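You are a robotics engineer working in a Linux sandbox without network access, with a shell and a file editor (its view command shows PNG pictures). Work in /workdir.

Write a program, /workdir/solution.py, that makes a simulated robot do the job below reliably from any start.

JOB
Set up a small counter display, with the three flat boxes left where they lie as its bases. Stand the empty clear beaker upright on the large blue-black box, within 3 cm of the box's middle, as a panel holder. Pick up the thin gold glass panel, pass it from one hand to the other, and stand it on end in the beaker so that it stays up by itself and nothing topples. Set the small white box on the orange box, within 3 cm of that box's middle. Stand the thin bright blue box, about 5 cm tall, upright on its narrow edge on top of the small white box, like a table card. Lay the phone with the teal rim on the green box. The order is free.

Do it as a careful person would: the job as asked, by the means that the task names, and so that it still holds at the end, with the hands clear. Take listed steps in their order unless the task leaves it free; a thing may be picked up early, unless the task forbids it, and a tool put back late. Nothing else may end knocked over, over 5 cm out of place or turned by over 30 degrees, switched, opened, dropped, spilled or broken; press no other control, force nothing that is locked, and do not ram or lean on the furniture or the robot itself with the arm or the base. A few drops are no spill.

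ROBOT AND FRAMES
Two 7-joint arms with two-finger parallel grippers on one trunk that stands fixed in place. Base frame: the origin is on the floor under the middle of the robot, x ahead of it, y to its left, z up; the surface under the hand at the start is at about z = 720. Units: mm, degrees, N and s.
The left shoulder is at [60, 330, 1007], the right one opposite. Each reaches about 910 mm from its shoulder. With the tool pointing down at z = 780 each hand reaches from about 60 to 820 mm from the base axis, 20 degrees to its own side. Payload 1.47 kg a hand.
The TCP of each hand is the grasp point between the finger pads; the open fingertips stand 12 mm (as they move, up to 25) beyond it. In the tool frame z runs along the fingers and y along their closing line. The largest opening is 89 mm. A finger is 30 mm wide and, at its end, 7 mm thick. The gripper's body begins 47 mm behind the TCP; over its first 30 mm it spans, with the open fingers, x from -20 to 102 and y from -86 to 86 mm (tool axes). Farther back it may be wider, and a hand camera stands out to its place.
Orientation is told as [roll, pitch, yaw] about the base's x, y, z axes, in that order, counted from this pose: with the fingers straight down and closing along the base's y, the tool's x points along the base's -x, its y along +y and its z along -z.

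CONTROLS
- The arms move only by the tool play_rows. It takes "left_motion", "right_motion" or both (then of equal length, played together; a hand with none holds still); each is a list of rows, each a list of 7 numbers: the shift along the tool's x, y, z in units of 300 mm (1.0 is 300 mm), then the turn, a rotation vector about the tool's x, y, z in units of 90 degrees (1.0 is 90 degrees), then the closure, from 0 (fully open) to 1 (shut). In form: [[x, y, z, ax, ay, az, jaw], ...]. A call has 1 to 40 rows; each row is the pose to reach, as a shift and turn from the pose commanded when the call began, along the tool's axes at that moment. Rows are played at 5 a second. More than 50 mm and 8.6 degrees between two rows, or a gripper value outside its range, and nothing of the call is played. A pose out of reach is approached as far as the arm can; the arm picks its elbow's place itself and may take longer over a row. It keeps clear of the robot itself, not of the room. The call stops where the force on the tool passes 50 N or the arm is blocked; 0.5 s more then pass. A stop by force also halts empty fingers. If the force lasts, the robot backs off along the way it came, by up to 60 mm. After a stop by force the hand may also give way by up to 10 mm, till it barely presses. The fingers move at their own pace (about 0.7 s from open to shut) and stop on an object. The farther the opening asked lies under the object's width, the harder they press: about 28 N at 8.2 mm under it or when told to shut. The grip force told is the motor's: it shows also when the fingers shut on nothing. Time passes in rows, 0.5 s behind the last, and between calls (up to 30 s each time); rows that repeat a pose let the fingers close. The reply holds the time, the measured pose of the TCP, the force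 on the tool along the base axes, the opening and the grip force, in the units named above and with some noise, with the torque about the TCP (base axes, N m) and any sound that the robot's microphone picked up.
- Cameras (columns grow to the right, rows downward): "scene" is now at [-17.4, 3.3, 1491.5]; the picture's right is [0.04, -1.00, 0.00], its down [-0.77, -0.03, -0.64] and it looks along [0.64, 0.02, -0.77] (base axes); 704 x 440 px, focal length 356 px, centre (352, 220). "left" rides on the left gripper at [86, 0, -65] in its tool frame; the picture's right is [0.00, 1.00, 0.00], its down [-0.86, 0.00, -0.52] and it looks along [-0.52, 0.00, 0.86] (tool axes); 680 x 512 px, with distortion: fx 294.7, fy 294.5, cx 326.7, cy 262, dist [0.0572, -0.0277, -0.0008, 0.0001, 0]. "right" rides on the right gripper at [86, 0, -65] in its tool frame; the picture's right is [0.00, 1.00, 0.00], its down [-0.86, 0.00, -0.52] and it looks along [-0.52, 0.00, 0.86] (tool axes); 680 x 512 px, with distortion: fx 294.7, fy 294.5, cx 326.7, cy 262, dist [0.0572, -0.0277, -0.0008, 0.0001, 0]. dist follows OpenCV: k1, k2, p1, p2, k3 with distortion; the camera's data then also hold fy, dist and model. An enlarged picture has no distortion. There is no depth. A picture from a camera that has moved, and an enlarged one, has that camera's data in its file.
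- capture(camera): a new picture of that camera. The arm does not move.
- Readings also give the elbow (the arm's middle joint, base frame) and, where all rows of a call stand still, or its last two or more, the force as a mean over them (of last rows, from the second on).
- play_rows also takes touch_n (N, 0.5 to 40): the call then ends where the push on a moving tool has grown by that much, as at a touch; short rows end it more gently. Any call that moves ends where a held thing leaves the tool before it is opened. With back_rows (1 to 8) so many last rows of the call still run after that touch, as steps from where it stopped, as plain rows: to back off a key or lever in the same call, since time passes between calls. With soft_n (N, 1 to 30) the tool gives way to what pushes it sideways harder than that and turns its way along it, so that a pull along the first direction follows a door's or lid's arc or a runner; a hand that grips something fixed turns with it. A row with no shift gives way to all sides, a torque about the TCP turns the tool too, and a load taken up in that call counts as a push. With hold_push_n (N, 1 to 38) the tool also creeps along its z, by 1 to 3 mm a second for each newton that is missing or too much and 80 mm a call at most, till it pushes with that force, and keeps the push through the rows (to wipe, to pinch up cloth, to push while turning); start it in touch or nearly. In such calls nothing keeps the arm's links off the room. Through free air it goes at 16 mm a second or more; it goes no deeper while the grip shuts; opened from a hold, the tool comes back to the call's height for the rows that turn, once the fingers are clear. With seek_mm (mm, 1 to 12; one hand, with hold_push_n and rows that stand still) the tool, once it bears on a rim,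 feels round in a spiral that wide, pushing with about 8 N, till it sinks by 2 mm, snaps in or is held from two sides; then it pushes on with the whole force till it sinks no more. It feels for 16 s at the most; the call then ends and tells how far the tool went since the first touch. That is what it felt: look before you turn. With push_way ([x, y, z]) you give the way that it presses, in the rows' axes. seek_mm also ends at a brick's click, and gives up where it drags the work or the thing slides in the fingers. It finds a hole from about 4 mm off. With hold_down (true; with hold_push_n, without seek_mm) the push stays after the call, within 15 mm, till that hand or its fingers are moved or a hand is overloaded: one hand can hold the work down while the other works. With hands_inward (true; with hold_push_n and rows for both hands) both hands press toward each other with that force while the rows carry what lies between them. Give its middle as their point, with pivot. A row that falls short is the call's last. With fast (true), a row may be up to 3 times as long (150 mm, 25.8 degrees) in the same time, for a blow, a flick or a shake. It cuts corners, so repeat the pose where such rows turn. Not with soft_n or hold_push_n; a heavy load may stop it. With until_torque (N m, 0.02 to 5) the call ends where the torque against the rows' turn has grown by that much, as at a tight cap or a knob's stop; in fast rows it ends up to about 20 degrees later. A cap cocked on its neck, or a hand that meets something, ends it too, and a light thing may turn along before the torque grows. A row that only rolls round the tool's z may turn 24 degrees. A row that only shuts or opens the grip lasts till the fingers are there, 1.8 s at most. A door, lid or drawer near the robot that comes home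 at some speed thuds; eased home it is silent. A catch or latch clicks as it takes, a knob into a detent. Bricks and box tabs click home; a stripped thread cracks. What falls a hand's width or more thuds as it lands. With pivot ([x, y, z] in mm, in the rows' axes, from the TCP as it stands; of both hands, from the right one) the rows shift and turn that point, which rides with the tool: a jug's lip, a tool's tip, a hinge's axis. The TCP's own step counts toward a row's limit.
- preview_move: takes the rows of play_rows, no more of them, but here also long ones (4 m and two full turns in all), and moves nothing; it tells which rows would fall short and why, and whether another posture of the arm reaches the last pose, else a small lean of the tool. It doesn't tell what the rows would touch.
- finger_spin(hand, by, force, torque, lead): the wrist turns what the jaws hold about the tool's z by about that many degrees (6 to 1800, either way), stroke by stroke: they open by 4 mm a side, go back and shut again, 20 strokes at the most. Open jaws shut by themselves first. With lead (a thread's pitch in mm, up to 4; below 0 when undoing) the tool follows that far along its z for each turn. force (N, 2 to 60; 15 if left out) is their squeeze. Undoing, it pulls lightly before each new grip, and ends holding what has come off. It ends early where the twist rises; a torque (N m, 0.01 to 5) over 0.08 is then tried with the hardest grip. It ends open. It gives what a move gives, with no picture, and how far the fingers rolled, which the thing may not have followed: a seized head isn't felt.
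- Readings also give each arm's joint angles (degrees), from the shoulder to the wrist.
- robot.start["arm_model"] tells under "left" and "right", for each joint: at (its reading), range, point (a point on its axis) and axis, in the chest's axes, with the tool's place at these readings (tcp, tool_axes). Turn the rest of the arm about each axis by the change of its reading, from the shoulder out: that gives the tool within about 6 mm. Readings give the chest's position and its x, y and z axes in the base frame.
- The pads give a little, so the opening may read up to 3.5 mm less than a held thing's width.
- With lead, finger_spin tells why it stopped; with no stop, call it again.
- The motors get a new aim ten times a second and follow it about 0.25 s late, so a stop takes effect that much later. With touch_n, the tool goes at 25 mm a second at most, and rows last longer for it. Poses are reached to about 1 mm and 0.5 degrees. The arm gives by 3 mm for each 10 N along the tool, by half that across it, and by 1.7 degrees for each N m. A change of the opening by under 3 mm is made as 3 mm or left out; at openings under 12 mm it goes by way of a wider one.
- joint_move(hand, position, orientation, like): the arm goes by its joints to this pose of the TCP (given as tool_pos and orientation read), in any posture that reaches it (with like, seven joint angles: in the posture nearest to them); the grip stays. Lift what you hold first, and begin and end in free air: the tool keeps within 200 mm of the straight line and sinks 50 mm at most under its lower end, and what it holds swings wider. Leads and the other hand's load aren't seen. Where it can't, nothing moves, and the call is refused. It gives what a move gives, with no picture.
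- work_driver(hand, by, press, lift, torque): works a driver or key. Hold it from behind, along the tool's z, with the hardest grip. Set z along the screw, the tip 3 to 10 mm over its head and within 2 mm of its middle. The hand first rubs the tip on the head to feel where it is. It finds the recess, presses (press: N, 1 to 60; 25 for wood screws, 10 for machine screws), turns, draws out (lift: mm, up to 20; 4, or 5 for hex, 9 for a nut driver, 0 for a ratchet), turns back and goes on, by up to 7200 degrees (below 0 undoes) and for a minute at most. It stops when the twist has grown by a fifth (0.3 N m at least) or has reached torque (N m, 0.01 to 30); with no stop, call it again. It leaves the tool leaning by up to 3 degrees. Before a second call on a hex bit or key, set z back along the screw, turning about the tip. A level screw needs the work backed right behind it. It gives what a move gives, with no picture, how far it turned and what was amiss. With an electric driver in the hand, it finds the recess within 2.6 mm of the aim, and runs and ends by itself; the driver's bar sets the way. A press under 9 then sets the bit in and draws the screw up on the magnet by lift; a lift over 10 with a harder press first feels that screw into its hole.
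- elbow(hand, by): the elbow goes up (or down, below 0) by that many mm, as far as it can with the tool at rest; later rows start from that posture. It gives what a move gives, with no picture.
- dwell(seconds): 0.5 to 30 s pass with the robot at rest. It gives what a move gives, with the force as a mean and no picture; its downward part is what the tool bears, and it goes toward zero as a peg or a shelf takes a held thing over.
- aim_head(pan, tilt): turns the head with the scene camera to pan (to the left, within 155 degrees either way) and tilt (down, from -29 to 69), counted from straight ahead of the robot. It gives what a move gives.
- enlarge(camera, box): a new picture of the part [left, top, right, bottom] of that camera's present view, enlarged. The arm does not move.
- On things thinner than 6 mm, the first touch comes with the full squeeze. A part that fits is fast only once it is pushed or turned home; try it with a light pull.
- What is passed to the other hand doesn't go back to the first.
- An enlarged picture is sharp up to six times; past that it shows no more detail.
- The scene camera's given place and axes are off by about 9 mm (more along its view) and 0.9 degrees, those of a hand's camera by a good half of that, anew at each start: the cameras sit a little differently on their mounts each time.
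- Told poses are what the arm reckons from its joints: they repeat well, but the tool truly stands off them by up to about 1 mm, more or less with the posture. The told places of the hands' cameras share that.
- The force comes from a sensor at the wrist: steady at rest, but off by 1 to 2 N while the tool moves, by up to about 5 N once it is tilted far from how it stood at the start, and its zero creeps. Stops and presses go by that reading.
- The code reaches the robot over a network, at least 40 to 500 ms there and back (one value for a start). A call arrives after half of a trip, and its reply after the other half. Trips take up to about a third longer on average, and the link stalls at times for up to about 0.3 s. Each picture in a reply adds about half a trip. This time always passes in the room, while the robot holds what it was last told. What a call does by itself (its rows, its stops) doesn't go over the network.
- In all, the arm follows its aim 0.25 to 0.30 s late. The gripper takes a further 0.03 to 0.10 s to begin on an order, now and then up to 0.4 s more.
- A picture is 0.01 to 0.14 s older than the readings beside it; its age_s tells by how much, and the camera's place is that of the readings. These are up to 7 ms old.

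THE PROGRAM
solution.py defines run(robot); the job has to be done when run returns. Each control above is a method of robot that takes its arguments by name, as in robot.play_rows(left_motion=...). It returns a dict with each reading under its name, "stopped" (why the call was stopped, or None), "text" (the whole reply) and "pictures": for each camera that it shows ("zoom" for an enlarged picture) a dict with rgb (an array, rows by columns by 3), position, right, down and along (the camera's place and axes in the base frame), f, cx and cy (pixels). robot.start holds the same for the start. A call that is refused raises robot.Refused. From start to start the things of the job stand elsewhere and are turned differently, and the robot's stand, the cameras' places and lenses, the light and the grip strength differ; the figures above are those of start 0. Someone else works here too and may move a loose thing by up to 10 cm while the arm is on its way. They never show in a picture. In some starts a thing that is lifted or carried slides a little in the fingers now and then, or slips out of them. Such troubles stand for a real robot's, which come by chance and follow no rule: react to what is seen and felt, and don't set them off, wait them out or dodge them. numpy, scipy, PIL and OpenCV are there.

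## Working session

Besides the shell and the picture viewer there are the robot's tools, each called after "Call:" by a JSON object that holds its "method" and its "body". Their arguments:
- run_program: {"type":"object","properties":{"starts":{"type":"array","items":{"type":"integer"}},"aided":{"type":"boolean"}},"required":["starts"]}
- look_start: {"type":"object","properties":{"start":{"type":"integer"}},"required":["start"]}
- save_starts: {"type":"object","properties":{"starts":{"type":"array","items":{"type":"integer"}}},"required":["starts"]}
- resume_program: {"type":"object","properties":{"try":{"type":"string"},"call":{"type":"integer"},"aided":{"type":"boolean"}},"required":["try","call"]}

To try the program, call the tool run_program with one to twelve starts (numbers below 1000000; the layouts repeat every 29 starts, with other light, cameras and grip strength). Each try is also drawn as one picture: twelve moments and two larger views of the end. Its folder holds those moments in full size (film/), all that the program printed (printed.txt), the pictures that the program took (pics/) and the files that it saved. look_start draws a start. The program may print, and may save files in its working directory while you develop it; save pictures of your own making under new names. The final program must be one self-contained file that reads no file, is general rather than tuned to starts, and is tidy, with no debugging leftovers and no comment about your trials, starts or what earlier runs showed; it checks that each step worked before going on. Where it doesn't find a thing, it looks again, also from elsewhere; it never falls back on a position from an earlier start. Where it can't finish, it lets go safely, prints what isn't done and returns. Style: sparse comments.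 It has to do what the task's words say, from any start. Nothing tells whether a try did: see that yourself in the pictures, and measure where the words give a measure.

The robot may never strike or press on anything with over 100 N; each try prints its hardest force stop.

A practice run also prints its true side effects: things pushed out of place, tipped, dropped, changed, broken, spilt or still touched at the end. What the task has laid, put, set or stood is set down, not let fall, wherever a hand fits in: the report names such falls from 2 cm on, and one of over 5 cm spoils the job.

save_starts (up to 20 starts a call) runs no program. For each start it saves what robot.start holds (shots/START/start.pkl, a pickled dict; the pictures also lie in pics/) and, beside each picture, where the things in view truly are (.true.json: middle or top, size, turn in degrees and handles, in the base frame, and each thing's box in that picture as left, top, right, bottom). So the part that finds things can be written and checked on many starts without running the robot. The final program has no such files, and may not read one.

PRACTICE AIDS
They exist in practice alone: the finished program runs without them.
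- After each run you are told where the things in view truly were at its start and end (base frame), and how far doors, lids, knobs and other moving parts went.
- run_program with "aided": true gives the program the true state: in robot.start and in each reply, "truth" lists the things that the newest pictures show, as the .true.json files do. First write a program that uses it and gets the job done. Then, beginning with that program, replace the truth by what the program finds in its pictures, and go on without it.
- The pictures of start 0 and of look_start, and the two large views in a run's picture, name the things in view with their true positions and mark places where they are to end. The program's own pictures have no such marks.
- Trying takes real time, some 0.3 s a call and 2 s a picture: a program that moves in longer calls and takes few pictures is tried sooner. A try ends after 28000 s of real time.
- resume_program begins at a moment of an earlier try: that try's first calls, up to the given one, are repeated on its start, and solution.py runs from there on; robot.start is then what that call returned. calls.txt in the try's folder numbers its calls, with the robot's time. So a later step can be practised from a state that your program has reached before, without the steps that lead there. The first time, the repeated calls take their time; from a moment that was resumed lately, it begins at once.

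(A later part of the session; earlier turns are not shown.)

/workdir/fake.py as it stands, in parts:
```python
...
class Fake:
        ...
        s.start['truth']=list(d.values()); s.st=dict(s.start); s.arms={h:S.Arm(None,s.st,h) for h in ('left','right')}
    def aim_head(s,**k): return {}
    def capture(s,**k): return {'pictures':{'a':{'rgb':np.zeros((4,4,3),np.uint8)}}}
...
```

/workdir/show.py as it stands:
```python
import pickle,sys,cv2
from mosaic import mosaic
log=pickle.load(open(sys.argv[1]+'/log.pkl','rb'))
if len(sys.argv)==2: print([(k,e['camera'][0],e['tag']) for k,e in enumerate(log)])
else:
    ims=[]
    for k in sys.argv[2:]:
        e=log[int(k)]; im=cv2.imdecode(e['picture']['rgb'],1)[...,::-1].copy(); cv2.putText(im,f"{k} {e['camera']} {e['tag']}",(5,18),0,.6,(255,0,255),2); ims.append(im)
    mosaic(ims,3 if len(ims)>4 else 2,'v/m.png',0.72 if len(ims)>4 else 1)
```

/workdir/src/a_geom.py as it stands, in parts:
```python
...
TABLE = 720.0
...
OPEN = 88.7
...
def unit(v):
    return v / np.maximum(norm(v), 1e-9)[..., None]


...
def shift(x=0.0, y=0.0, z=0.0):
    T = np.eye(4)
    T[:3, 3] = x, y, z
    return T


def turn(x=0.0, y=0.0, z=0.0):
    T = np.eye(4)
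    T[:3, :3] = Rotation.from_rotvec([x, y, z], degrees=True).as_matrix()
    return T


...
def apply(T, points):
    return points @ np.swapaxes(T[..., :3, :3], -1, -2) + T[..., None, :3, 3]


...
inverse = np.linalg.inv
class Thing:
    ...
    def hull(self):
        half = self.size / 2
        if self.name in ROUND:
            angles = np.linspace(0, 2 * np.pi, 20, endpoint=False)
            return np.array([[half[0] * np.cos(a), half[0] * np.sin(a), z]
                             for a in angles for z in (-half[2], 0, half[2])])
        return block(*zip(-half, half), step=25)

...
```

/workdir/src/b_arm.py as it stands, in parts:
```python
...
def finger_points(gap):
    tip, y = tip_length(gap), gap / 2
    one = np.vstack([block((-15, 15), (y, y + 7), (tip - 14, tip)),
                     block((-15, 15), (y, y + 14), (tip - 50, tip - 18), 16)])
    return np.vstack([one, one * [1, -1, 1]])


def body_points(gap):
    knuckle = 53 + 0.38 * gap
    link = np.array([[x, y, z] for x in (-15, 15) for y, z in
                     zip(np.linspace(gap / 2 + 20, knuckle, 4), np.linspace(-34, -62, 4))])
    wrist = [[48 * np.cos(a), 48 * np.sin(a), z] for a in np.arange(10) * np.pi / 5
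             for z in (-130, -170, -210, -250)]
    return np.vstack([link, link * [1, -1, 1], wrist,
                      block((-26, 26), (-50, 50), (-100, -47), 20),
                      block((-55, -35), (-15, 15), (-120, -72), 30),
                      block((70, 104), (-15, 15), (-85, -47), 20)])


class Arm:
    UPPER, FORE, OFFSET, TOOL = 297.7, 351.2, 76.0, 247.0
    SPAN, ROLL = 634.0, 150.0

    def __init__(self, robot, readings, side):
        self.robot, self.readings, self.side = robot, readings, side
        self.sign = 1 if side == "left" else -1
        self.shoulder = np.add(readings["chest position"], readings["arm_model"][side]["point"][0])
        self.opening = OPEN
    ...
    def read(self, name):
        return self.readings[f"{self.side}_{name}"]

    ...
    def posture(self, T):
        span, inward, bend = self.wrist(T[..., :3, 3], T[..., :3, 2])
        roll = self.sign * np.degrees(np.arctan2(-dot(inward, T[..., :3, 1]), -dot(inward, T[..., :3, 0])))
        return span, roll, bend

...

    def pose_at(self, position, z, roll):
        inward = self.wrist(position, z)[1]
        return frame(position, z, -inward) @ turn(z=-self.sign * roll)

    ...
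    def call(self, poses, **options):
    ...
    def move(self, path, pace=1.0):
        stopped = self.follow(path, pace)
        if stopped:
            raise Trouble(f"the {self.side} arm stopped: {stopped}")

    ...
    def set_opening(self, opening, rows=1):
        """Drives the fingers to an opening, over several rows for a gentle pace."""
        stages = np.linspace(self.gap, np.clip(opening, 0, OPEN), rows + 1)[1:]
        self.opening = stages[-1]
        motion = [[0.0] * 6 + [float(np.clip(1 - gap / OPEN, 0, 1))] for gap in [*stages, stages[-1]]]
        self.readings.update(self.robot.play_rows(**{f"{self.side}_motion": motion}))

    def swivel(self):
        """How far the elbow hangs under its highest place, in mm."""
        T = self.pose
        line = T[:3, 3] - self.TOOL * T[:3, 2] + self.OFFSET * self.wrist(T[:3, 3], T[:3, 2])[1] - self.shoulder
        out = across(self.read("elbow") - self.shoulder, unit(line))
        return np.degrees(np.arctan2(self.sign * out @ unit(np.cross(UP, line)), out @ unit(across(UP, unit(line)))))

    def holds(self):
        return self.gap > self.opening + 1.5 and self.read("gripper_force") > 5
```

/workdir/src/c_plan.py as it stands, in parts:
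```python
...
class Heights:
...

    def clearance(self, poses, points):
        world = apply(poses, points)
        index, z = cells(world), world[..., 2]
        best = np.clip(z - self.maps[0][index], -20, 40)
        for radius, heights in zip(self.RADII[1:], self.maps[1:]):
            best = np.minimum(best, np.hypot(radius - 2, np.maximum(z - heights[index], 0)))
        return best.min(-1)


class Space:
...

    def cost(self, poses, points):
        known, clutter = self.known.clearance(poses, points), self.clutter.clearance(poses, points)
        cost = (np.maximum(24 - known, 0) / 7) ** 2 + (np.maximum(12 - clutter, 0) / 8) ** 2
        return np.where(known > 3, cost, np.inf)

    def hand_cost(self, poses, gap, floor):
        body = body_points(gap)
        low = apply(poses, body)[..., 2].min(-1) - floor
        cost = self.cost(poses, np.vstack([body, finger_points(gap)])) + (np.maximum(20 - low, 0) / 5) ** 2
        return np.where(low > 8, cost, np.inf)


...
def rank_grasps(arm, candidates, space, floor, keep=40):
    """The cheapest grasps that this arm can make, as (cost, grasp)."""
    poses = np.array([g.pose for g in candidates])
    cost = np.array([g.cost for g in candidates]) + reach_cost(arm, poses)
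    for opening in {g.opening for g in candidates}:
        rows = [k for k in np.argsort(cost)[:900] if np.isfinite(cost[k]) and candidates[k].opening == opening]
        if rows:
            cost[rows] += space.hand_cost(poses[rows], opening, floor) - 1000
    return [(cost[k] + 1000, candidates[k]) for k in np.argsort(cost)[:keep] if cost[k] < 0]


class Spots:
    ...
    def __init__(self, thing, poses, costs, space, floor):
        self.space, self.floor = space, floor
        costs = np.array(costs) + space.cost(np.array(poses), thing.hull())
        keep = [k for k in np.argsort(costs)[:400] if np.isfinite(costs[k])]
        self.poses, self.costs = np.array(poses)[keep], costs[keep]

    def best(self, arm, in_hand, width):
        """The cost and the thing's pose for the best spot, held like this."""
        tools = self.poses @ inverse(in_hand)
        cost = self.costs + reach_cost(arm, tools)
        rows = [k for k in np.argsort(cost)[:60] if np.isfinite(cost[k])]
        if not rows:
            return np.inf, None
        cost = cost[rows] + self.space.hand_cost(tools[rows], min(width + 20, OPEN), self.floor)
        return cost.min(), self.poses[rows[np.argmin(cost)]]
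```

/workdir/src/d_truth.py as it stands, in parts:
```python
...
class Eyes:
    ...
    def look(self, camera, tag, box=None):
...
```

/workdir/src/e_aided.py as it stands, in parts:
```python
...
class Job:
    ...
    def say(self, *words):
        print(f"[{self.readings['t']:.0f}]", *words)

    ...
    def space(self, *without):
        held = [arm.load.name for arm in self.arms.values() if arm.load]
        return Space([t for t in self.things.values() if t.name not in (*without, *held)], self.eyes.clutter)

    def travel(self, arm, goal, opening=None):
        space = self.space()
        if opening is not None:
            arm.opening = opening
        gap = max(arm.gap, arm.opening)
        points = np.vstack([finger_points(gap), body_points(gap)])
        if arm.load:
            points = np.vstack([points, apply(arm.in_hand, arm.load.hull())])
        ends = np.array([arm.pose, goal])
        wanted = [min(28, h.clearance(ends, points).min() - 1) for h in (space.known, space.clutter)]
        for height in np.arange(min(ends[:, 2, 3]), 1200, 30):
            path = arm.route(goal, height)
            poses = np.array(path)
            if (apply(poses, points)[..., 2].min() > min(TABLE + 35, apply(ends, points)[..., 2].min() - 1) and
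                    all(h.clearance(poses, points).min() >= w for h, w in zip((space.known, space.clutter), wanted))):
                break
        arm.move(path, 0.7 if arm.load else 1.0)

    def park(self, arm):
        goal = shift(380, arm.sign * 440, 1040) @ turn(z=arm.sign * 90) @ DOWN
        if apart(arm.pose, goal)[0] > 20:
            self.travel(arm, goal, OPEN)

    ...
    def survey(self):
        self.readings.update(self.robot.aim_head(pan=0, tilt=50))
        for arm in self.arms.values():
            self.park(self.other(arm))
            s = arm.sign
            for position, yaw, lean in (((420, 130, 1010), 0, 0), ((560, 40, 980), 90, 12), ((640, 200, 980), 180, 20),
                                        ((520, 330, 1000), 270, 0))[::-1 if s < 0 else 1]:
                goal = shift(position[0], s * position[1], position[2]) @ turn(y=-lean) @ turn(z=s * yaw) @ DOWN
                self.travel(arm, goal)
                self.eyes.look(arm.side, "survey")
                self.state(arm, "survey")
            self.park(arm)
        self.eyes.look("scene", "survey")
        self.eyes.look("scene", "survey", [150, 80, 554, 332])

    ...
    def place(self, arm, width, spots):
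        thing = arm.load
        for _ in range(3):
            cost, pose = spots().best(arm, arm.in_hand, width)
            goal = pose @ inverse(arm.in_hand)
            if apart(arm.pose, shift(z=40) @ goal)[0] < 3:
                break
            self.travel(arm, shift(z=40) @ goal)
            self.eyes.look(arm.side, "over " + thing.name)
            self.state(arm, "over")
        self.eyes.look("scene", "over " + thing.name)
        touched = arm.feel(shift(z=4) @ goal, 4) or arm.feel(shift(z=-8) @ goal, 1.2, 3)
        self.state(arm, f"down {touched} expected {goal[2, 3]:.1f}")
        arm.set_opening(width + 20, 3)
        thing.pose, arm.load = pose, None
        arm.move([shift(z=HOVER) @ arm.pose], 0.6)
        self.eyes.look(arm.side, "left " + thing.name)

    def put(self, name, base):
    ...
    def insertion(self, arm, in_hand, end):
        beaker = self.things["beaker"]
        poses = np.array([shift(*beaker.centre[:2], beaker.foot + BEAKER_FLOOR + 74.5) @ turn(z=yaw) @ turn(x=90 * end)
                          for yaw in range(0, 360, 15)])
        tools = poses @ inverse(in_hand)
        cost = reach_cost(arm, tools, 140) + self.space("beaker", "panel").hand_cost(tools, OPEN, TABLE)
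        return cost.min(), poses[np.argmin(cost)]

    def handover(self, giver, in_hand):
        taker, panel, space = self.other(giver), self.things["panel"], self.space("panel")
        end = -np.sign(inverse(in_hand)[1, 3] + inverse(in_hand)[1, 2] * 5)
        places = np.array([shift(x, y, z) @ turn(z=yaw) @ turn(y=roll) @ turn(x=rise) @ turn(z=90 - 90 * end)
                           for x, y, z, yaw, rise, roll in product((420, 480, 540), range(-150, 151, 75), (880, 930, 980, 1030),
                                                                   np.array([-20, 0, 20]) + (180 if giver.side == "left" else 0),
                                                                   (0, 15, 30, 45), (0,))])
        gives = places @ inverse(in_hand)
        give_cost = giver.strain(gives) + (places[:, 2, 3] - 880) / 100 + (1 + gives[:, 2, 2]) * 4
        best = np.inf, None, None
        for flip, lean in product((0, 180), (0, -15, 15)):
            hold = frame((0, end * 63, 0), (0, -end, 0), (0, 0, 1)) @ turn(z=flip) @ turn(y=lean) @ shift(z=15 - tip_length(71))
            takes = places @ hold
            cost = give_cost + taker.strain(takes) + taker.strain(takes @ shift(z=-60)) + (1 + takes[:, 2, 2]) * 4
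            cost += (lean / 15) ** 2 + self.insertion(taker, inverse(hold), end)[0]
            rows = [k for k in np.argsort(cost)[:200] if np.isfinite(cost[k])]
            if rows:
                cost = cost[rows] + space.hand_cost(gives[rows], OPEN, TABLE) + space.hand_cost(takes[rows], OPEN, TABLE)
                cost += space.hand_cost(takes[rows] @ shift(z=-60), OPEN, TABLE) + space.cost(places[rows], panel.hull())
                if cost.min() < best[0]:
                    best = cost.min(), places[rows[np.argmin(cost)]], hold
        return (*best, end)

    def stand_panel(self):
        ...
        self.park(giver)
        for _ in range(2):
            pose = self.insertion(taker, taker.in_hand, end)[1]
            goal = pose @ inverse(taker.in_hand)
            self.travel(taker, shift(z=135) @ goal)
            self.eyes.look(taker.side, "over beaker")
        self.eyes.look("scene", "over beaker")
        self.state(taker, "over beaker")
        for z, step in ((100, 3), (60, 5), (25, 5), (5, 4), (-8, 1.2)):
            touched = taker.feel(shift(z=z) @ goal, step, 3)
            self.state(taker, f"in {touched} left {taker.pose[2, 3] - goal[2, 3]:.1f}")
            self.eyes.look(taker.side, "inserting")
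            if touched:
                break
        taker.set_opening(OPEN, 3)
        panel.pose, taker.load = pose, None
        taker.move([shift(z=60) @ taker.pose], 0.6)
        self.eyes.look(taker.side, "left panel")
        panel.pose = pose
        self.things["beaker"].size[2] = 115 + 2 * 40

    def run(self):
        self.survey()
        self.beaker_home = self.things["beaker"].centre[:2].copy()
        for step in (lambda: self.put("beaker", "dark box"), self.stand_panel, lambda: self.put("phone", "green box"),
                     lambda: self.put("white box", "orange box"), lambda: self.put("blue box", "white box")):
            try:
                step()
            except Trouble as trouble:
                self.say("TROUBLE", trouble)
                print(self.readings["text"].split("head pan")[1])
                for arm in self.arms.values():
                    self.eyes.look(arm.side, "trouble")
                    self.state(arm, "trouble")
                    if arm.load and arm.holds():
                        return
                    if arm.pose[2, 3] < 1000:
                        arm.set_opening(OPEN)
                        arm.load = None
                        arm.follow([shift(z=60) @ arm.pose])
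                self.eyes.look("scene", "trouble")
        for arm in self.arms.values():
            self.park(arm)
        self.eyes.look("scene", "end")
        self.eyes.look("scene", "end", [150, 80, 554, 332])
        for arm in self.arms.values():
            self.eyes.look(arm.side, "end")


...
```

```bash
cd /workdir
python3 - <<'E'
s=open('src/b_arm.py').read()
s=s.replace('''    def pose_at(self''','''    def outline(self, poses, gap):
        """Points on the hand's body, the wrist and the forearm at these poses."""
        position, z = poses[:, :3, 3], poses[:, :3, 2]
        centre = position - self.TOOL * z
        wrist = centre + self.OFFSET * self.wrist(position, z)[1]
        fore = unit(self.shoulder + [0, 0, 120] - wrist)
        joints = np.stack([centre] + [wrist + d * fore for d in (0, 50, 100, 150, 200)], 1)
        links = (joints[:, :, None] + UNDERSIDE).reshape(len(poses), -1, 3)
        return np.concatenate([apply(poses, body_points(gap)), links], 1)

    def pose_at(self''')
s=s.replace('''class Arm:''','''UNDERSIDE = 66 * unit(np.array([(x, y, -1.0) for x, y in product((-1.2, 0, 1.2), repeat=2)]))


class Arm:''')
s=s.replace("for z in (-130, -170, -210, -250)]","for z in (-130, -170, -210)]")
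s=s.replace('''    def holds(self):''','''    def raise_elbow(self):
        if abs(self.swivel()) > 30 and abs(self.posture(self.pose)[1]) < self.ROLL:
            self.readings.update(self.robot.elbow(hand=self.side, by=200))

    def holds(self):''')
open('src/b_arm.py','w').write(s)
s=open('src/c_plan.py').read()
s=s.replace('''    def clearance(self, poses, points):
        world = apply(poses, points)
''','''    def clearance(self, world):
''')
s=s.replace('''    def cost(self, poses, points):
        known, clutter = self.known.clearance(poses, points), self.clutter.clearance(poses, points)''','''    def cost(self, points):
        known, clutter = self.known.clearance(points), self.clutter.clearance(points)''')
s=s.replace('''    def hand_cost(self, poses, gap, floor):
        body = body_points(gap)
        low = apply(poses, body)[..., 2].min(-1) - floor
        cost = self.cost(poses, np.vstack([body, finger_points(gap)])) + (np.maximum(20 - low, 0) / 5) ** 2''','''    def hand_cost(self, arm, poses, gap, floor):
        body = arm.outline(poses, gap)
        low = body[..., 2].min(-1) - floor
        cost = self.cost(np.concatenate([body, apply(poses, finger_points(gap))], 1)) + (np.maximum(20 - low, 0) / 5) ** 2''')
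s=s.replace("space.hand_cost(poses[rows]","space.hand_cost(arm, poses[rows]").replace("space.hand_cost(tools[rows]","space.hand_cost(arm, tools[rows]")
s=s.replace("space.cost(np.array(poses), thing.hull())","space.cost(apply(np.array(poses), thing.hull()))")
open('src/c_plan.py','w').write(s)
s=open('src/e_aided.py').read()
s=s.replace('''        points = np.vstack([finger_points(gap), body_points(gap)])
        if arm.load:
            points = np.vstack([points, apply(arm.in_hand, arm.load.hull())])
        ends = np.array([arm.pose, goal])
        wanted = [min(28, h.clearance(ends, points).min() - 1) for h in (space.known, space.clutter)]
''','''        points = finger_points(gap)
        if arm.load:
            points = np.vstack([points, apply(arm.in_hand, arm.load.hull())])
        def shape(poses):
            return np.concatenate([arm.outline(poses, gap), apply(poses, points)], 1)
        ends = np.array([arm.pose, goal])
        wanted = [min(28, h.clearance(shape(ends)).min() - 1) for h in (space.known, space.clutter)]
''')
s=s.replace('''            poses = np.array(path)
            if (apply(poses, points)[..., 2].min() > min(TABLE + 35, apply(ends, points)[..., 2].min() - 1) and
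                    all(h.clearance(poses, points).min() >= w''','''            swept = shape(np.array(path))
            if (swept[..., 2].min() > min(TABLE + 35, shape(ends)[..., 2].min() - 1) and
                    all(h.clearance(swept).min() >= w''')
s=s.replace('''        arm.move(path, 0.7 if arm.load else 1.0)
''','''        arm.move(path, 0.8 if arm.load else 1.0)
        arm.raise_elbow()
''')
s=s.replace('hand_cost(tools, OPEN','hand_cost(arm, tools, OPEN').replace('hand_cost(gives[','hand_cost(giver, gives[').replace('hand_cost(takes[','hand_cost(taker, takes[').replace("space.cost(places[rows], panel.hull())","space.cost(apply(places[rows], panel.hull()))")
s=s.replace('''        arm.set_opening(width + 20, 3)
''','''        if thing.name == "beaker":
            start, gaps = arm.pose, [arm.gap]
            way = -arm.sign * np.sign(arm.posture(start)[1]) * -1
            axis = shift(*(start @ arm.in_hand)[:3, 3])
            for k in (1, 2, 3):
                arm.set_opening(OPEN)
                arm.call([axis @ turn(z=-way * k * 90 / 14) @ inverse(axis) @ start])
                arm.set_opening(69, 2)
                gaps.append(arm.gap)
            phase = np.degrees(np.arctan2(gaps[1] - gaps[3], gaps[0] - gaps[2])) / 14
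            self.widest = np.degrees(np.arctan2(start[1, 1], start[0, 1])) - way * phase
            self.say("gauge", gaps, "widest", self.widest % (360 / 14))
        arm.set_opening(width + 20, 3)
''')
s=s.replace('''@ turn(z=yaw) @ turn(x=90 * end)
                          for yaw in range(0, 360, 15)])''','''@ turn(z=yaw) @ turn(x=90 * end)
                          for yaw in self.widest + np.arange(14) * 360 / 14])''')
s=s.replace('''        for z, step in ((100, 3), (60, 5), (25, 5), (5, 4), (-8, 1.2)):''','''        for z, step in ((100, 3), (30, 4), (-8, 1.2)):''')
s=s.replace('''self.things["beaker"].size[2] = 115 + 2 * 40''','''self.things["beaker"].size[2] = 115 + 2 * 65''')
# survey, both arms shorter
s=s.replace('''        for step in (lambda: self.put("beaker", "dark box"), self.stand_panel, lambda: self.put("phone", "green box"),
                     lambda: self.put("white box", "orange box"), lambda: self.put("blue box", "white box")):
            try:
                step()
            except Trouble as trouble:''','''        steps = [lambda: self.put("beaker", "dark box"), lambda: self.put("phone", "green box"),
                 lambda: self.put("white box", "orange box"), lambda: self.put("blue box", "white box"), self.stand_panel]
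        retries = 3
        while steps:
            step = steps.pop(0)
            try:
                step()
            except Trouble as trouble:
                if retries and "no way" not in str(trouble):
                    steps.insert(0, step)
                    retries -= 1''')
s=s.replace('''                    if arm.load and arm.holds():
                        return
''','''                    if arm.load and arm.holds():
                        return
                    arm.load = None
''')
s=s.replace('''                self.eyes.look("scene", "trouble")
''','''                for arm in self.arms.values():
                    self.park(arm)
                self.eyes.look("scene", "trouble", [150, 80, 554, 332])
''')
s=s.replace('''        self.beaker_home =''','''        self.widest = 0
        self.beaker_home =''')
open('src/e_aided.py','w').write(s)
E
cat src/a_geom.py src/b_arm.py src/c_plan.py src/d_truth.py src/e_aided.py > solution.py
sed -i 's/    def aim_head(s,\*\*k): return {}/    def aim_head(s,**k): return {}\n    elbow=aim_head/' fake.py
cat > fakeall.sh <<'E'
for n in "$@"; do echo -n "$n: "; python3 fake.py $n 2>&1 | grep -v "^== \|^cpu" | cut -c1-150 | head -3 | tr '\n' ' '; grep -h "pick\|TROUBLE\|handover" dbg.txt | sed 's/\[[0-9]*\] //; s/pick //; s/ cost//; s/ own.*//; s/\(handover [0-9.]\{3\}\).*/\1/' | tr '\n' ';'; echo; done
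E
bash fakeall.sh $(seq 0 28)
```

```text
0: beaker left 0.0;TROUBLE no way to take the phone;white box left 0.2;blue box left 0.2;panel right 2.2;handover 3.4;
1: beaker left 0.0;phone left 19.6;phone right 0.5;white box left 0.2;blue box left 0.2;panel right 3.4;handover 3.4;
2: beaker right 0.0;phone left 2.7;white box left 0.2;blue box left 0.2;panel right 8.6;handover 4.5;
3: beaker left 0.0;phone left 6.4;white box left 0.5;blue box left 0.7;panel right 0.5;handover 2.3;
4: beaker left 0.0;TROUBLE no way to take the phone;white box left 0.5;blue box left 0.2;panel right 2.2;handover 3.4;
5: beaker right 0.0;phone right 1.4;white box left 0.8;blue box left 0.2;panel right 8.6;handover 4.5;
6: beaker left 0.0;phone left 1.7;white box left 1.3;blue box left 0.2;panel right 10.6;handover 5.0;
7: beaker right 0.0;phone left 8.7;white box left 0.2;blue box left 0.0;panel right 8.5;handover 4.5;
8: beaker right 0.0;phone left 9.2;phone right 0.2;white box left 0.9;blue box left 0.2;panel right 8.5;handover 4.5;
9: beaker right 0.0;phone right 9.8;white box left 2.5;blue box left 0.0;panel right 7.7;handover 4.0;
10: beaker right 0.1;phone right 6.6;white box left 0.2;blue box left 0.2;panel right 7.0;handover 4.1;
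11: beaker left 0.0;phone left 0.8;white box left 0.4;blue box left 0.2;panel right 3.4;handover 3.4;
12: beaker left 0.0;phone right 2.3;white box left 0.2;blue box left 0.8;panel right 2.2;handover 3.4;
13: beaker left 0.0;phone left 3.9;white box left 0.5;blue box left 0.2;panel right 10.6;handover 5.0;
14: beaker left 0.0;phone right 2.6;white box left 0.2;blue box left 0.2;panel right 2.2;handover 3.4;
15: beaker right 0.0;phone left 2.3;white box left 0.2;blue box left 8.6;panel right 8.6;handover 4.5;
16: beaker right 0.0;phone left 11.5;phone right 0.2;white box left 0.2;blue box left 0.2;panel right 8.6;handover 4.5;
17: beaker right 0.0;phone left 1.8;white box left 0.2;blue box left 0.2;panel right 8.5;handover 4.5;
18: beaker left 0.2;phone left 0.5;phone right 0.8;white box left 0.2;blue box left 0.2;panel right 1.6;handover 2.8;
19: beaker right 0.0;phone right 1.4;white box left 0.2;blue box left 1.1;panel right 8.6;handover 4.5;
20: beaker right 0.0;phone left 4.5;white box right 6.1;blue box left 0.2;panel right 8.6;handover 4.5;
21: beaker left 0.0;phone left 3.3;white box right 0.7;blue box left 0.2;panel right 0.7;handover 2.3;
22: beaker left 0.0;phone left 9.6;white box left 0.8;blue box left 0.2;panel right 2.2;handover 3.4;
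23: beaker left 0.0;phone right 5.0;white box left 0.3;blue box left 0.2;panel right 0.5;handover 2.3;
24: beaker left 0.0;TROUBLE no way to take the phone;white box left 0.4;blue box left 0.2;panel right 2.2;handover 3.4;
25: beaker left 0.0;phone right 0.9;white box left 0.7;blue box left 0.2;panel right 2.2;handover 3.4;
26: beaker right 0.0;phone right 5.5;white box left 0.2;blue box left 0.2;panel right 8.6;handover 4.5;
27: beaker right 0.0;phone right 4.6;white box left 0.8;blue box left 0.2;panel right 7.7;handover 4.0;
28: beaker left 0.2;phone right 19.4;phone right 1.9;white box left 0.2;blue box left 0.1;panel right 1.6;handover 2.8;
```

Call:
{"method": "run_program", "body": {"starts": [3,17,6,38,7,8], "aided": true}}

```text
start 3: the program ran to its end; ended at 279 s after 158 calls; force stops 0; side effects: none; picture: runs/012_start3/film.png
truly, at the start (base frame, mm): clear water beaker middle [390.0, -200.0, 778.0], turned 90.0 degrees; screen box middle [315.0, 63.0, 737.0], turned -15.0 degrees; gold glass back middle [630.0, -100.0, 816.0], turned 90.0 degrees; wipes box middle [574.0, 235.0, 733.0], turned 143.0 degrees; back cover box middle [395.0, 284.0, 732.0], turned 145.0 degrees; blue flux box middle [623.0, 334.0, 745.0], turned 104.0 degrees; teal phone middle [684.0, 136.0, 724.0], turned 178.0 degrees; battery box middle [436.0, -374.0, 731.0], turned -124.0 degrees; cotton bud pot middle [630.0, -100.0, 767.0], turned 90.0 degrees
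truly, at the end (base frame, mm): clear water beaker middle [317.0, 60.0, 813.0], turned -15.0 degrees; screen box middle [315.0, 63.0, 737.0], turned -15.0 degrees; gold glass back middle [317.0, 61.0, 856.0], turned 88.0 degrees; wipes box middle [396.0, 284.0, 758.0], turned 145.0 degrees; back cover box middle [395.0, 284.0, 732.0], turned 145.0 degrees; blue flux box middle [396.0, 283.0, 796.0], turned 145.0 degrees; teal phone middle [436.0, -376.0, 746.0], turned 26.0 degrees; battery box middle [436.0, -374.0, 731.0], turned -124.0 degrees; red phone middle [400.0, 550.0, 724.0], turned 90.0 degrees; charge key middle [566.0, -625.0, 742.0], slid to -0.0 (shut 0.0, open 2.0); gold phone middle [605.0, -350.0, 723.0], turned -180.0 degrees; battery charger middle [605.0, -580.0, 732.0], turned -90.0 degrees; blue circuit board middle [590.0, 610.0, 721.0], turned 102.0 degrees; flat phone battery middle [680.0, -456.0, 722.0], turned 90.0 degrees; alcohol pump dish middle [750.0, -365.0, 805.0], slid to -0.0 (shut 0.0, open 4.0); black circuit board middle [600.0, -215.0, 721.0], turned 82.0 degrees
truly, parts that move: charge key slides from 0 (shut) to 2 (open) mm: -0 at the start, -0 to -0 on the way, -0 at the end; alcohol pump dish slides from 0 (shut) to 4 (open) mm: -0 at the start, -0 to -0 on the way, -0 at the end; new phone battery pull tab turns from -9 (shut) to 180 (open) degrees: -9 at the start, -9 to -9 on the way, -9 at the end; ports drawer slides from 0 (shut) to 105 (open) mm: 0 at the start, 0 to 0 on the way, 0 at the end; brackets drawer slides from 0 (shut) to 105 (open) mm: 0 at the start, 0 to 0 on the way, 0 at the end; scrap drawer slides from 0 (shut) to 105 (open) mm: 0 at the start, 0 to 0 on the way, 0 at the end; new phone battery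 lead turns from -10 (shut) to 170 (open) degrees: -0.1 at the start, -0.1 to -0.1 on the way, -0.1 at the end; cameras drawer slides from 0 (shut) to 105 (open) mm: 0 at the start, 0 to 0 on the way, 0 at the end

start 17: the program ran to its end; ended at 120 s after 64 calls; force stops 0; side effects: mended phone is still touched; picture: runs/012_start17/film.png
truly, at the start (base frame, mm): clear water beaker middle [540.0, -150.0, 778.0], turned 90.0 degrees; screen box middle [509.0, 7.0, 737.0], turned 62.0 degrees; gold glass back middle [780.0, -50.0, 816.0], turned 90.0 degrees; wipes box middle [632.0, 193.0, 733.0], turned -123.0 degrees; back cover box middle [479.0, 232.0, 732.0], turned 60.0 degrees; blue flux box middle [582.0, 388.0, 745.0], turned -139.0 degrees; teal phone middle [734.0, 252.0, 724.0], turned -17.0 degrees; battery box middle [528.0, -256.0, 731.0], turned 84.0 degrees; cotton bud pot middle [780.0, -50.0, 767.0], turned 90.0 degrees; black circuit board middle [750.0, -165.0, 721.0], turned 82.0 degrees
truly, at the end (base frame, mm): clear water beaker middle [509.0, 7.0, 813.0], turned 62.0 degrees; screen box middle [509.0, 7.0, 737.0], turned 62.0 degrees; gold glass back middle [780.0, -50.0, 816.0], turned 90.0 degrees; wipes box middle [632.0, 193.0, 733.0], turned -123.0 degrees; back cover box middle [479.0, 232.0, 732.0], turned 60.0 degrees; blue flux box middle [582.0, 388.0, 745.0], turned -139.0 degrees; teal phone middle [611.0, -42.0, 924.0], turned -67.0 degrees; battery box middle [528.0, -256.0, 731.0], turned 84.0 degrees; cotton bud pot middle [780.0, -50.0, 767.0], turned 90.0 degrees; black circuit board middle [750.0, -165.0, 721.0], turned 82.0 degrees; gold phone middle [755.0, -300.0,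 723.0], turned -180.0 degrees; steel screw dish middle [935.0, 45.0, 728.0], turned 90.0 degrees; black port tester middle [948.0, -155.0, 736.0], turned 136.0 degrees; alcohol pump dish middle [900.0, -315.0, 805.0], slid to -0.0 (shut 0.0, open 4.0); alcohol dispenser middle [900.0, -315.0, 759.0], turned -90.0 degrees; clear parts tub middle [990.0, -148.0, 750.0], turned 134.0 degrees
truly, parts that move: new phone battery pull tab turns from -9 (shut) to 180 (open) degrees: -9 at the start, -9 to -9 on the way, -9 at the end; ports drawer slides from 0 (shut) to 105 (open) mm: 0 at the start, 0 to 0 on the way, 0 at the end; charge key slides from 0 (shut) to 2 (open) mm: -0 at the start, -0 to -0 on the way, -0 at the end; alcohol pump dish slides from 0 (shut) to 4 (open) mm: -0 at the start, -0 to -0 on the way, -0 at the end; brackets drawer slides from 0 (shut) to 105 (open) mm: 0 at the start, 0 to 0 on the way, 0 at the end; scrap drawer slides from 0 (shut) to 105 (open) mm: 0 at the start, 0 to 0 on the way, 0 at the end; new phone battery lead turns from -10 (shut) to 170 (open) degrees: -0.1 at the start, -0.1 to -0.1 on the way, -0.1 at the end

start 6: the program ran to its end; ended at 239 s after 145 calls; force stops 0; side effects: none; picture: runs/012_start6/film.png
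truly, at the start (base frame, mm): clear water beaker middle [540.0, -100.0, 778.0], turned 90.0 degrees; screen box middle [552.0, 125.0, 737.0], turned -89.0 degrees; gold glass back middle [780.0, 0.0, 816.0], turned 90.0 degrees; wipes box middle [805.0, 322.0, 733.0], turned 152.0 degrees; back cover box middle [591.0, 407.0, 732.0], turned -158.0 degrees; blue flux box middle [735.0, 448.0, 745.0], turned 82.0 degrees; teal phone middle [733.0, 172.0, 724.0], turned 36.0 degrees; battery box middle [488.0, -236.0, 731.0], turned -150.0 degrees
truly, at the end (base frame, mm): clear water beaker middle [549.0, 124.0, 813.0], turned -89.0 degrees; screen box middle [552.0, 125.0, 737.0], turned -89.0 degrees; gold glass back middle [550.0, 124.0, 857.0], turned -21.0 degrees; wipes box middle [591.0, 407.0, 758.0], turned -68.0 degrees; back cover box middle [591.0, 407.0, 732.0], turned -158.0 degrees; blue flux box middle [591.0, 407.0, 796.0], turned 22.0 degrees; teal phone middle [488.0, -236.0, 746.0], turned 30.0 degrees; battery box middle [488.0, -236.0, 731.0], turned -150.0 degrees; red phone middle [550.0, 650.0, 724.0], turned 90.0 degrees
truly, parts that move: new phone battery pull tab turns from -9 (shut) to 180 (open) degrees: -9 at the start, -9 to -9 on the way, -9 at the end; charge key slides from 0 (shut) to 2 (open) mm: -0 at the start, -0 to -0 on the way, -0 at the end; alcohol pump dish slides from 0 (shut) to 4 (open) mm: -0 at the start, -0 to -0 on the way, -0 at the end; flat phone battery lead turns from -10 (shut) to 170 (open) degrees: -0.1 at the start, -0.1 to -0.1 on the way, -0.1 at the end; new phone battery lead turns from -10 (shut) to 170 (open) degrees: -0.1 at the start, -0.1 to -0.1 on the way, -0.1 at the end; ports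 drawer slides from 0 (shut) to 105 (open) mm: 0 at the start, 0 to 0 on the way, 0 at the end; brackets drawer slides from 0 (shut) to 105 (open) mm: 0 at the start, 0 to 0 on the way, 0 at the end; scrap drawer slides from 0 (shut) to 105 (open) mm: 0 at the start, 0 to 0 on the way, 0 at the end

start 38: the program ran to its end; ended at 293 s after 146 calls; force stops 0; side effects: none; picture: runs/012_start38/film.png
truly, at the start (base frame, mm): clear water beaker middle [540.0, -200.0, 778.0], turned 90.0 degrees; screen box middle [560.0, 41.0, 737.0], turned -22.0 degrees; gold glass back middle [780.0, -100.0, 816.0], turned 90.0 degrees; wipes box middle [822.0, 222.0, 733.0], turned 90.0 degrees; back cover box middle [554.0, 262.0, 732.0], turned 135.0 degrees; blue flux box middle [732.0, 354.0, 745.0], turned -17.0 degrees; teal phone middle [753.0, 97.0, 724.0], turned 142.0 degrees; battery box middle [518.0, -372.0, 731.0], turned -125.0 degrees; cotton bud pot middle [780.0, -100.0, 767.0], turned 90.0 degrees
truly, at the end (base frame, mm): clear water beaker middle [561.0, 40.0, 813.0], turned -19.0 degrees; screen box middle [560.0, 41.0, 737.0], turned -22.0 degrees; gold glass back middle [561.0, 41.0, 857.0], turned 78.0 degrees; wipes box middle [554.0, 261.0, 758.0], turned -45.0 degrees; back cover box middle [554.0, 262.0, 732.0], turned 135.0 degrees; blue flux box middle [554.0, 261.0, 796.0], turned -45.0 degrees; teal phone middle [519.0, -373.0, 746.0], turned -140.0 degrees; battery box middle [518.0, -372.0, 731.0], turned -125.0 degrees; red phone middle [550.0, 550.0, 724.0], turned 90.0 degrees
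truly, parts that move: new phone battery pull tab turns from -9 (shut) to 180 (open) degrees: -9 at the start, -9 to -9 on the way, -9 at the end; ports drawer slides from 0 (shut) to 105 (open) mm: 0 at the start, 0 to 0 on the way, 0 at the end; brackets drawer slides from 0 (shut) to 105 (open) mm: 0 at the start, 0 to 0 on the way, 0 at the end; alcohol pump dish slides from 0 (shut) to 4 (open) mm: -0 at the start, -0 to -0 on the way, -0 at the end; charge key slides from 0 (shut) to 2 (open) mm: -0 at the start, -0 to -0 on the way, -0 at the end; new phone battery lead turns from -10 (shut) to 170 (open) degrees: -0.1 at the start, -0.1 to -0.1 on the way, -0.1 at the end; scrap drawer slides from 0 (shut) to 105 (open) mm: 0 at the start, 0 to 0 on the way, 0 at the end; old phone battery pull tab turns from -9 (shut) to 180 (open) degrees: -9 at the start, -9 to -9 on the way, -9 at the end

start 7: the program ran to its end; ended at 119 s after 63 calls; force stops 0; side effects: buds was pushed out of place; mended phone is still touched; picture: runs/012_start7/film.png
truly, at the start (base frame, mm): clear water beaker middle [540.0, -150.0, 778.0], turned 90.0 degrees; screen box middle [573.0, 64.0, 737.0], turned -34.0 degrees; gold glass back middle [780.0, -50.0, 816.0], turned 90.0 degrees; wipes box middle [724.0, 221.0, 733.0], turned -80.0 degrees; back cover box middle [557.0, 361.0, 732.0], turned -174.0 degrees; blue flux box middle [670.0, 397.0, 745.0], turned -27.0 degrees; teal phone middle [809.0, 98.0, 724.0], turned 18.0 degrees; battery box middle [519.0, -333.0, 731.0], turned -171.0 degrees
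truly, at the end (base frame, mm): clear water beaker middle [573.0, 65.0, 813.0], turned -34.0 degrees; screen box middle [573.0, 64.0, 737.0], turned -34.0 degrees; gold glass back middle [776.0, -143.0, 816.0], turned 156.0 degrees; wipes box middle [724.0, 221.0, 733.0], turned -80.0 degrees; back cover box middle [557.0, 361.0, 732.0], turned -174.0 degrees; blue flux box middle [670.0, 397.0, 745.0], turned -27.0 degrees; teal phone middle [601.0, -210.0, 781.0], turned 20.0 degrees; battery box middle [519.0, -333.0, 731.0], turned -171.0 degrees; black circuit board middle [742.0, -200.0, 721.0], turned 64.0 degrees; cotton bud pot middle [781.0, -147.0, 768.0], turned 163.0 degrees; gold phone middle [755.0, -300.0, 723.0], turned -180.0 degrees; flat phone battery middle [830.0, -407.0, 722.0], turned 90.0 degrees; alcohol pump dish middle [900.0, -315.0, 805.0], slid to -0.0 (shut 0.0, open 4.0); alcohol dispenser middle [900.0, -315.0, 759.0], turned -90.0 degrees; black port tester middle [948.0, -155.0, 736.0], turned 136.0 degrees; flat phone battery lead middle [851.0, -458.0, 723.0], turned to -0.1 degrees (shut -10.0, open 170.0)
truly, parts that move: new phone battery pull tab turns from -9 (shut) to 180 (open) degrees: -9 at the start, -9 to -9 on the way, -9 at the end; ports drawer slides from 0 (shut) to 105 (open) mm: 0 at the start, 0 to 0 on the way, 0 at the end; charge key slides from 0 (shut) to 2 (open) mm: -0 at the start, -0 to -0 on the way, -0 at the end; alcohol pump dish slides from 0 (shut) to 4 (open) mm: -0 at the start, -0 to -0 on the way, -0 at the end; flat phone battery lead turns from -10 (shut) to 170 (open) degrees: -0.1 at the start, -0.1 to -0.1 on the way, -0.1 at the end; swivel cap turns from 0 (shut) to 360 (open) degrees: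 0 at the start, 0 to 0 on the way, 0 at the end

start 8: the program ran to its end; ended at 313 s after 165 calls; force stops 0; side effects: none; picture: runs/012_start8/film.png
truly, at the start (base frame, mm): clear water beaker middle [540.0, -150.0, 778.0], turned 90.0 degrees; screen box middle [485.0, 97.0, 737.0], turned 49.0 degrees; gold glass back middle [780.0, -50.0, 816.0], turned 90.0 degrees; wipes box middle [713.0, 284.0, 733.0], turned -119.0 degrees; back cover box middle [468.0, 308.0, 732.0], turned 138.0 degrees; blue flux box middle [640.0, 346.0, 745.0], turned 1.0 degrees; teal phone middle [742.0, 93.0, 724.0], turned -14.0 degrees; battery box middle [557.0, -302.0, 731.0], turned -99.0 degrees
truly, at the end (base frame, mm): clear water beaker middle [487.0, 97.0, 813.0], turned 50.0 degrees; screen box middle [485.0, 97.0, 737.0], turned 49.0 degrees; gold glass back middle [486.0, 96.0, 857.0], turned -173.0 degrees; wipes box middle [469.0, 308.0, 758.0], turned 138.0 degrees; back cover box middle [468.0, 308.0, 732.0], turned 138.0 degrees; blue flux box middle [470.0, 308.0, 796.0], turned -132.0 degrees; teal phone middle [558.0, -302.0, 746.0], turned -99.0 degrees; battery box middle [557.0, -302.0, 731.0], turned -99.0 degrees; red phone middle [550.0, 600.0, 724.0], turned 90.0 degrees
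truly, parts that move: new phone battery pull tab turns from -9 (shut) to 180 (open) degrees: -9 at the start, -9 to -9 on the way, -9 at the end; ports drawer slides from 0 (shut) to 105 (open) mm: 0 at the start, 0 to 0 on the way, 0 at the end; charge key slides from 0 (shut) to 2 (open) mm: -0 at the start, -0 to -0 on the way, -0 at the end; alcohol pump dish slides from 0 (shut) to 4 (open) mm: -0 at the start, -0 to -0 on the way, -0 at the end; brackets drawer slides from 0 (shut) to 105 (open) mm: 0 at the start, 0 to 0 on the way, 0 at the end; scrap drawer slides from 0 (shut) to 105 (open) mm: 0 at the start, 0 to 0 on the way, 0 at the end
```

```bash
cd /workdir; for d in $(ls -d runs/* | tail -6); do echo "== $d"; grep -v "survey\|truth \(lifted\|over\|left\|inserting\|offer\)\|\] over \|lifted\|offering\|around" $d/dbg.txt | sed 's/ M \[[^]]*\]//; s/stopped in row.*hand): the force on.*//' | cut -c1-170 | grep "TROUBLE\|truth\|gauge\| in True\|floor\|trouble\|stopped\|sound"; done
```

```text
== runs/012_start17
[88] gauge [78.8, 78.0, 77.6, 78.8] widest 10.635004823284277
[109] floor True expected 736.5 left [734.3, 253.2, 736.8] [0.2, 20.1, -106.9] gap 88.8 grip 0.1 F [0.0, 0.7, 0.8] span 593 roll 101/114.7 sw 42 
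[119] TROUBLE the left arm stopped: fell short
   truth trouble teal phone ([611.0, -42.0, 924.0], -67.0, 6) [911.0, 937.0]
[119] trouble left [614.1, -40.6, 942.9] [1.5, 14.1, -156.6] gap 70.8 grip 24.9 F [-0.2, 0.3, -2.0] span 579 roll 66/90.3 sw 76  
== runs/012_start3
[93] gauge [78.8, 78.0, 77.6, 78.8] widest 10.877861966141403
[107] floor True expected 736.5 left [684.5, 145.5, 736.4] [0.1, 20.1, 88.0] gap 88.8 grip 0.6 F [-0.6, 0.0, 0.6] span 561 roll -100/-85.1 sw 23 
[115] TROUBLE the left arm stopped: stopped in row 5 (left hand): the held thing left the tool; the commanded pose is now the measured one
stopped in row 5 (left hand): the held thing left the tool; the commanded pose is now the measured one
   truth trouble teal phone ([690.0, 136.0, 724.0], 170.0, 0) [720.0, 728.0]
[115] trouble left [672.1, 125.1, 882.7] [-1.2, 19.8, 86.3] gap 62.0 grip 0.0 F [-0.5, 0.8, 0.2] span 558 roll -93/-81.2 sw 19 stopped in row 5 (left hand): the held thin
[119] trouble right [380.4, -439.7, 1041.0] [-0.4, 0.1, -90.0] gap 88.8 grip 0.0 F [-0.2, 0.4, 0.3] span 386 roll -109/-107.4 sw 2  
[136] floor True expected 736.5 left [688.4, 126.4, 736.6] [0.0, 20.0, -99.9] gap 88.8 grip 0.1 F [0.1, 0.0, 0.9] span 603 roll 116/123.3 sw 20 
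   truth taken gold glass back ([480.0, -74.0, 879.0], 90.0, 45) [826.0, 933.0]
[267] in True left 103.7 left [313.8, 60.2, 1003.2] [-0.4, 0.4, 23.3] gap 70.9 grip 26.7 F [-0.2, -0.1, -0.2] span 381 roll -110/-101.5 sw 12 
== runs/012_start38
[98] gauge [78.9, 79.2, 78.3, 77.1] widest 6.960694084438096
[116] floor True expected 738.0 right [746.6, 88.3, 738.2] [0.2, 30.3, -128.1] gap 88.7 grip 0.2 F [0.2, -0.4, 0.9] span 628 roll -39/-22.9 sw 28 
   truth taken gold glass back ([481.0, -76.0, 878.0], 91.0, 30) [839.0, 916.0]
[280] in True left 24.1 left [561.0, 41.8, 924.3] [0.1, 0.0, 19.8] gap 71.3 grip 21.8 F [0.3, -0.2, 0.8] span 529 roll -130/-137.9 sw -12 
== runs/012_start6
[86] gauge [78.7, 78.7, 77.6, 78.1] widest 13.957715443126588
[98] floor True expected 734.5 left [726.0, 181.8, 734.8] [0.1, 10.1, 126.0] gap 88.8 grip 0.2 F [0.0, -0.1, 0.8] span 577 roll -51/-35.4 sw 23 
   truth taken gold glass back ([541.0, -151.0, 879.0], 73.0, 15) [859.0, 899.0]
[228] in True left 24.7 left [553.5, 123.0, 924.3] [0.1, 0.2, -101.2] gap 71.1 grip 28.1 F [0.2, 0.0, 0.8] span 487 roll 102/102.0 sw 0 
== runs/012_start7
[88] gauge [78.7, 78.7, 78.0, 78.0] widest 18.100523603294718
[108] floor True expected 738.8 left [804.9, 110.0, 738.6] [0.1, 37.9, 108.1] gap 88.8 grip 0.1 F [0.6, 0.4, 1.4] span 635 roll -89/-72.2 sw 49 
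[118] TROUBLE the left arm stopped: fell short
   truth trouble gold glass back ([776.0, -143.0, 816.0], 156.0, 0) [815.0, 817.0]
   truth trouble teal phone ([602.0, -209.0, 782.0], 20.0, 7) [773.0, 790.0]
   truth trouble black circuit board ([742.0, -200.0, 721.0], 64.0, 0) [720.0, 723.0]
   truth trouble cotton bud pot ([781.0, -147.0, 768.0], 163.0, 0) [720.0, 815.0]
[118] trouble left [599.1, -197.8, 801.8] [8.2, 37.2, 114.8] gap 70.8 grip 21.6 F [0.3, 0.6, -0.8] span 569 roll -69/-0.6 sw 99  
== runs/012_start8
[92] gauge [78.9, 78.9, 77.9, 77.9] widest 24.457142857142856
[113] floor True expected 736.5 left [741.7, 91.4, 737.1] [0.0, -20.1, -96.2] gap 88.8 grip 0.0 F [0.3, -0.3, 0.5] span 633 roll 87/83.2 sw -12 
[149] floor True expected 734.7 right [549.9, -149.5, 734.4] [0.0, -10.0, -128.0] gap 88.4 grip 0.1 F [0.3, 0.0, 0.5] span 484 roll -25/-15.2 sw 12 
   truth taken gold glass back ([481.0, 2.0, 880.0], 90.0, 31) [841.0, 919.0]
[300] in True left 24.0 left [485.1, 96.4, 923.1] [-0.5, -0.2, 37.5] gap 71.0 grip 26.1 F [-0.3, 0.0, 0.0] span 438 roll -114/-116.8 sw -4 
```

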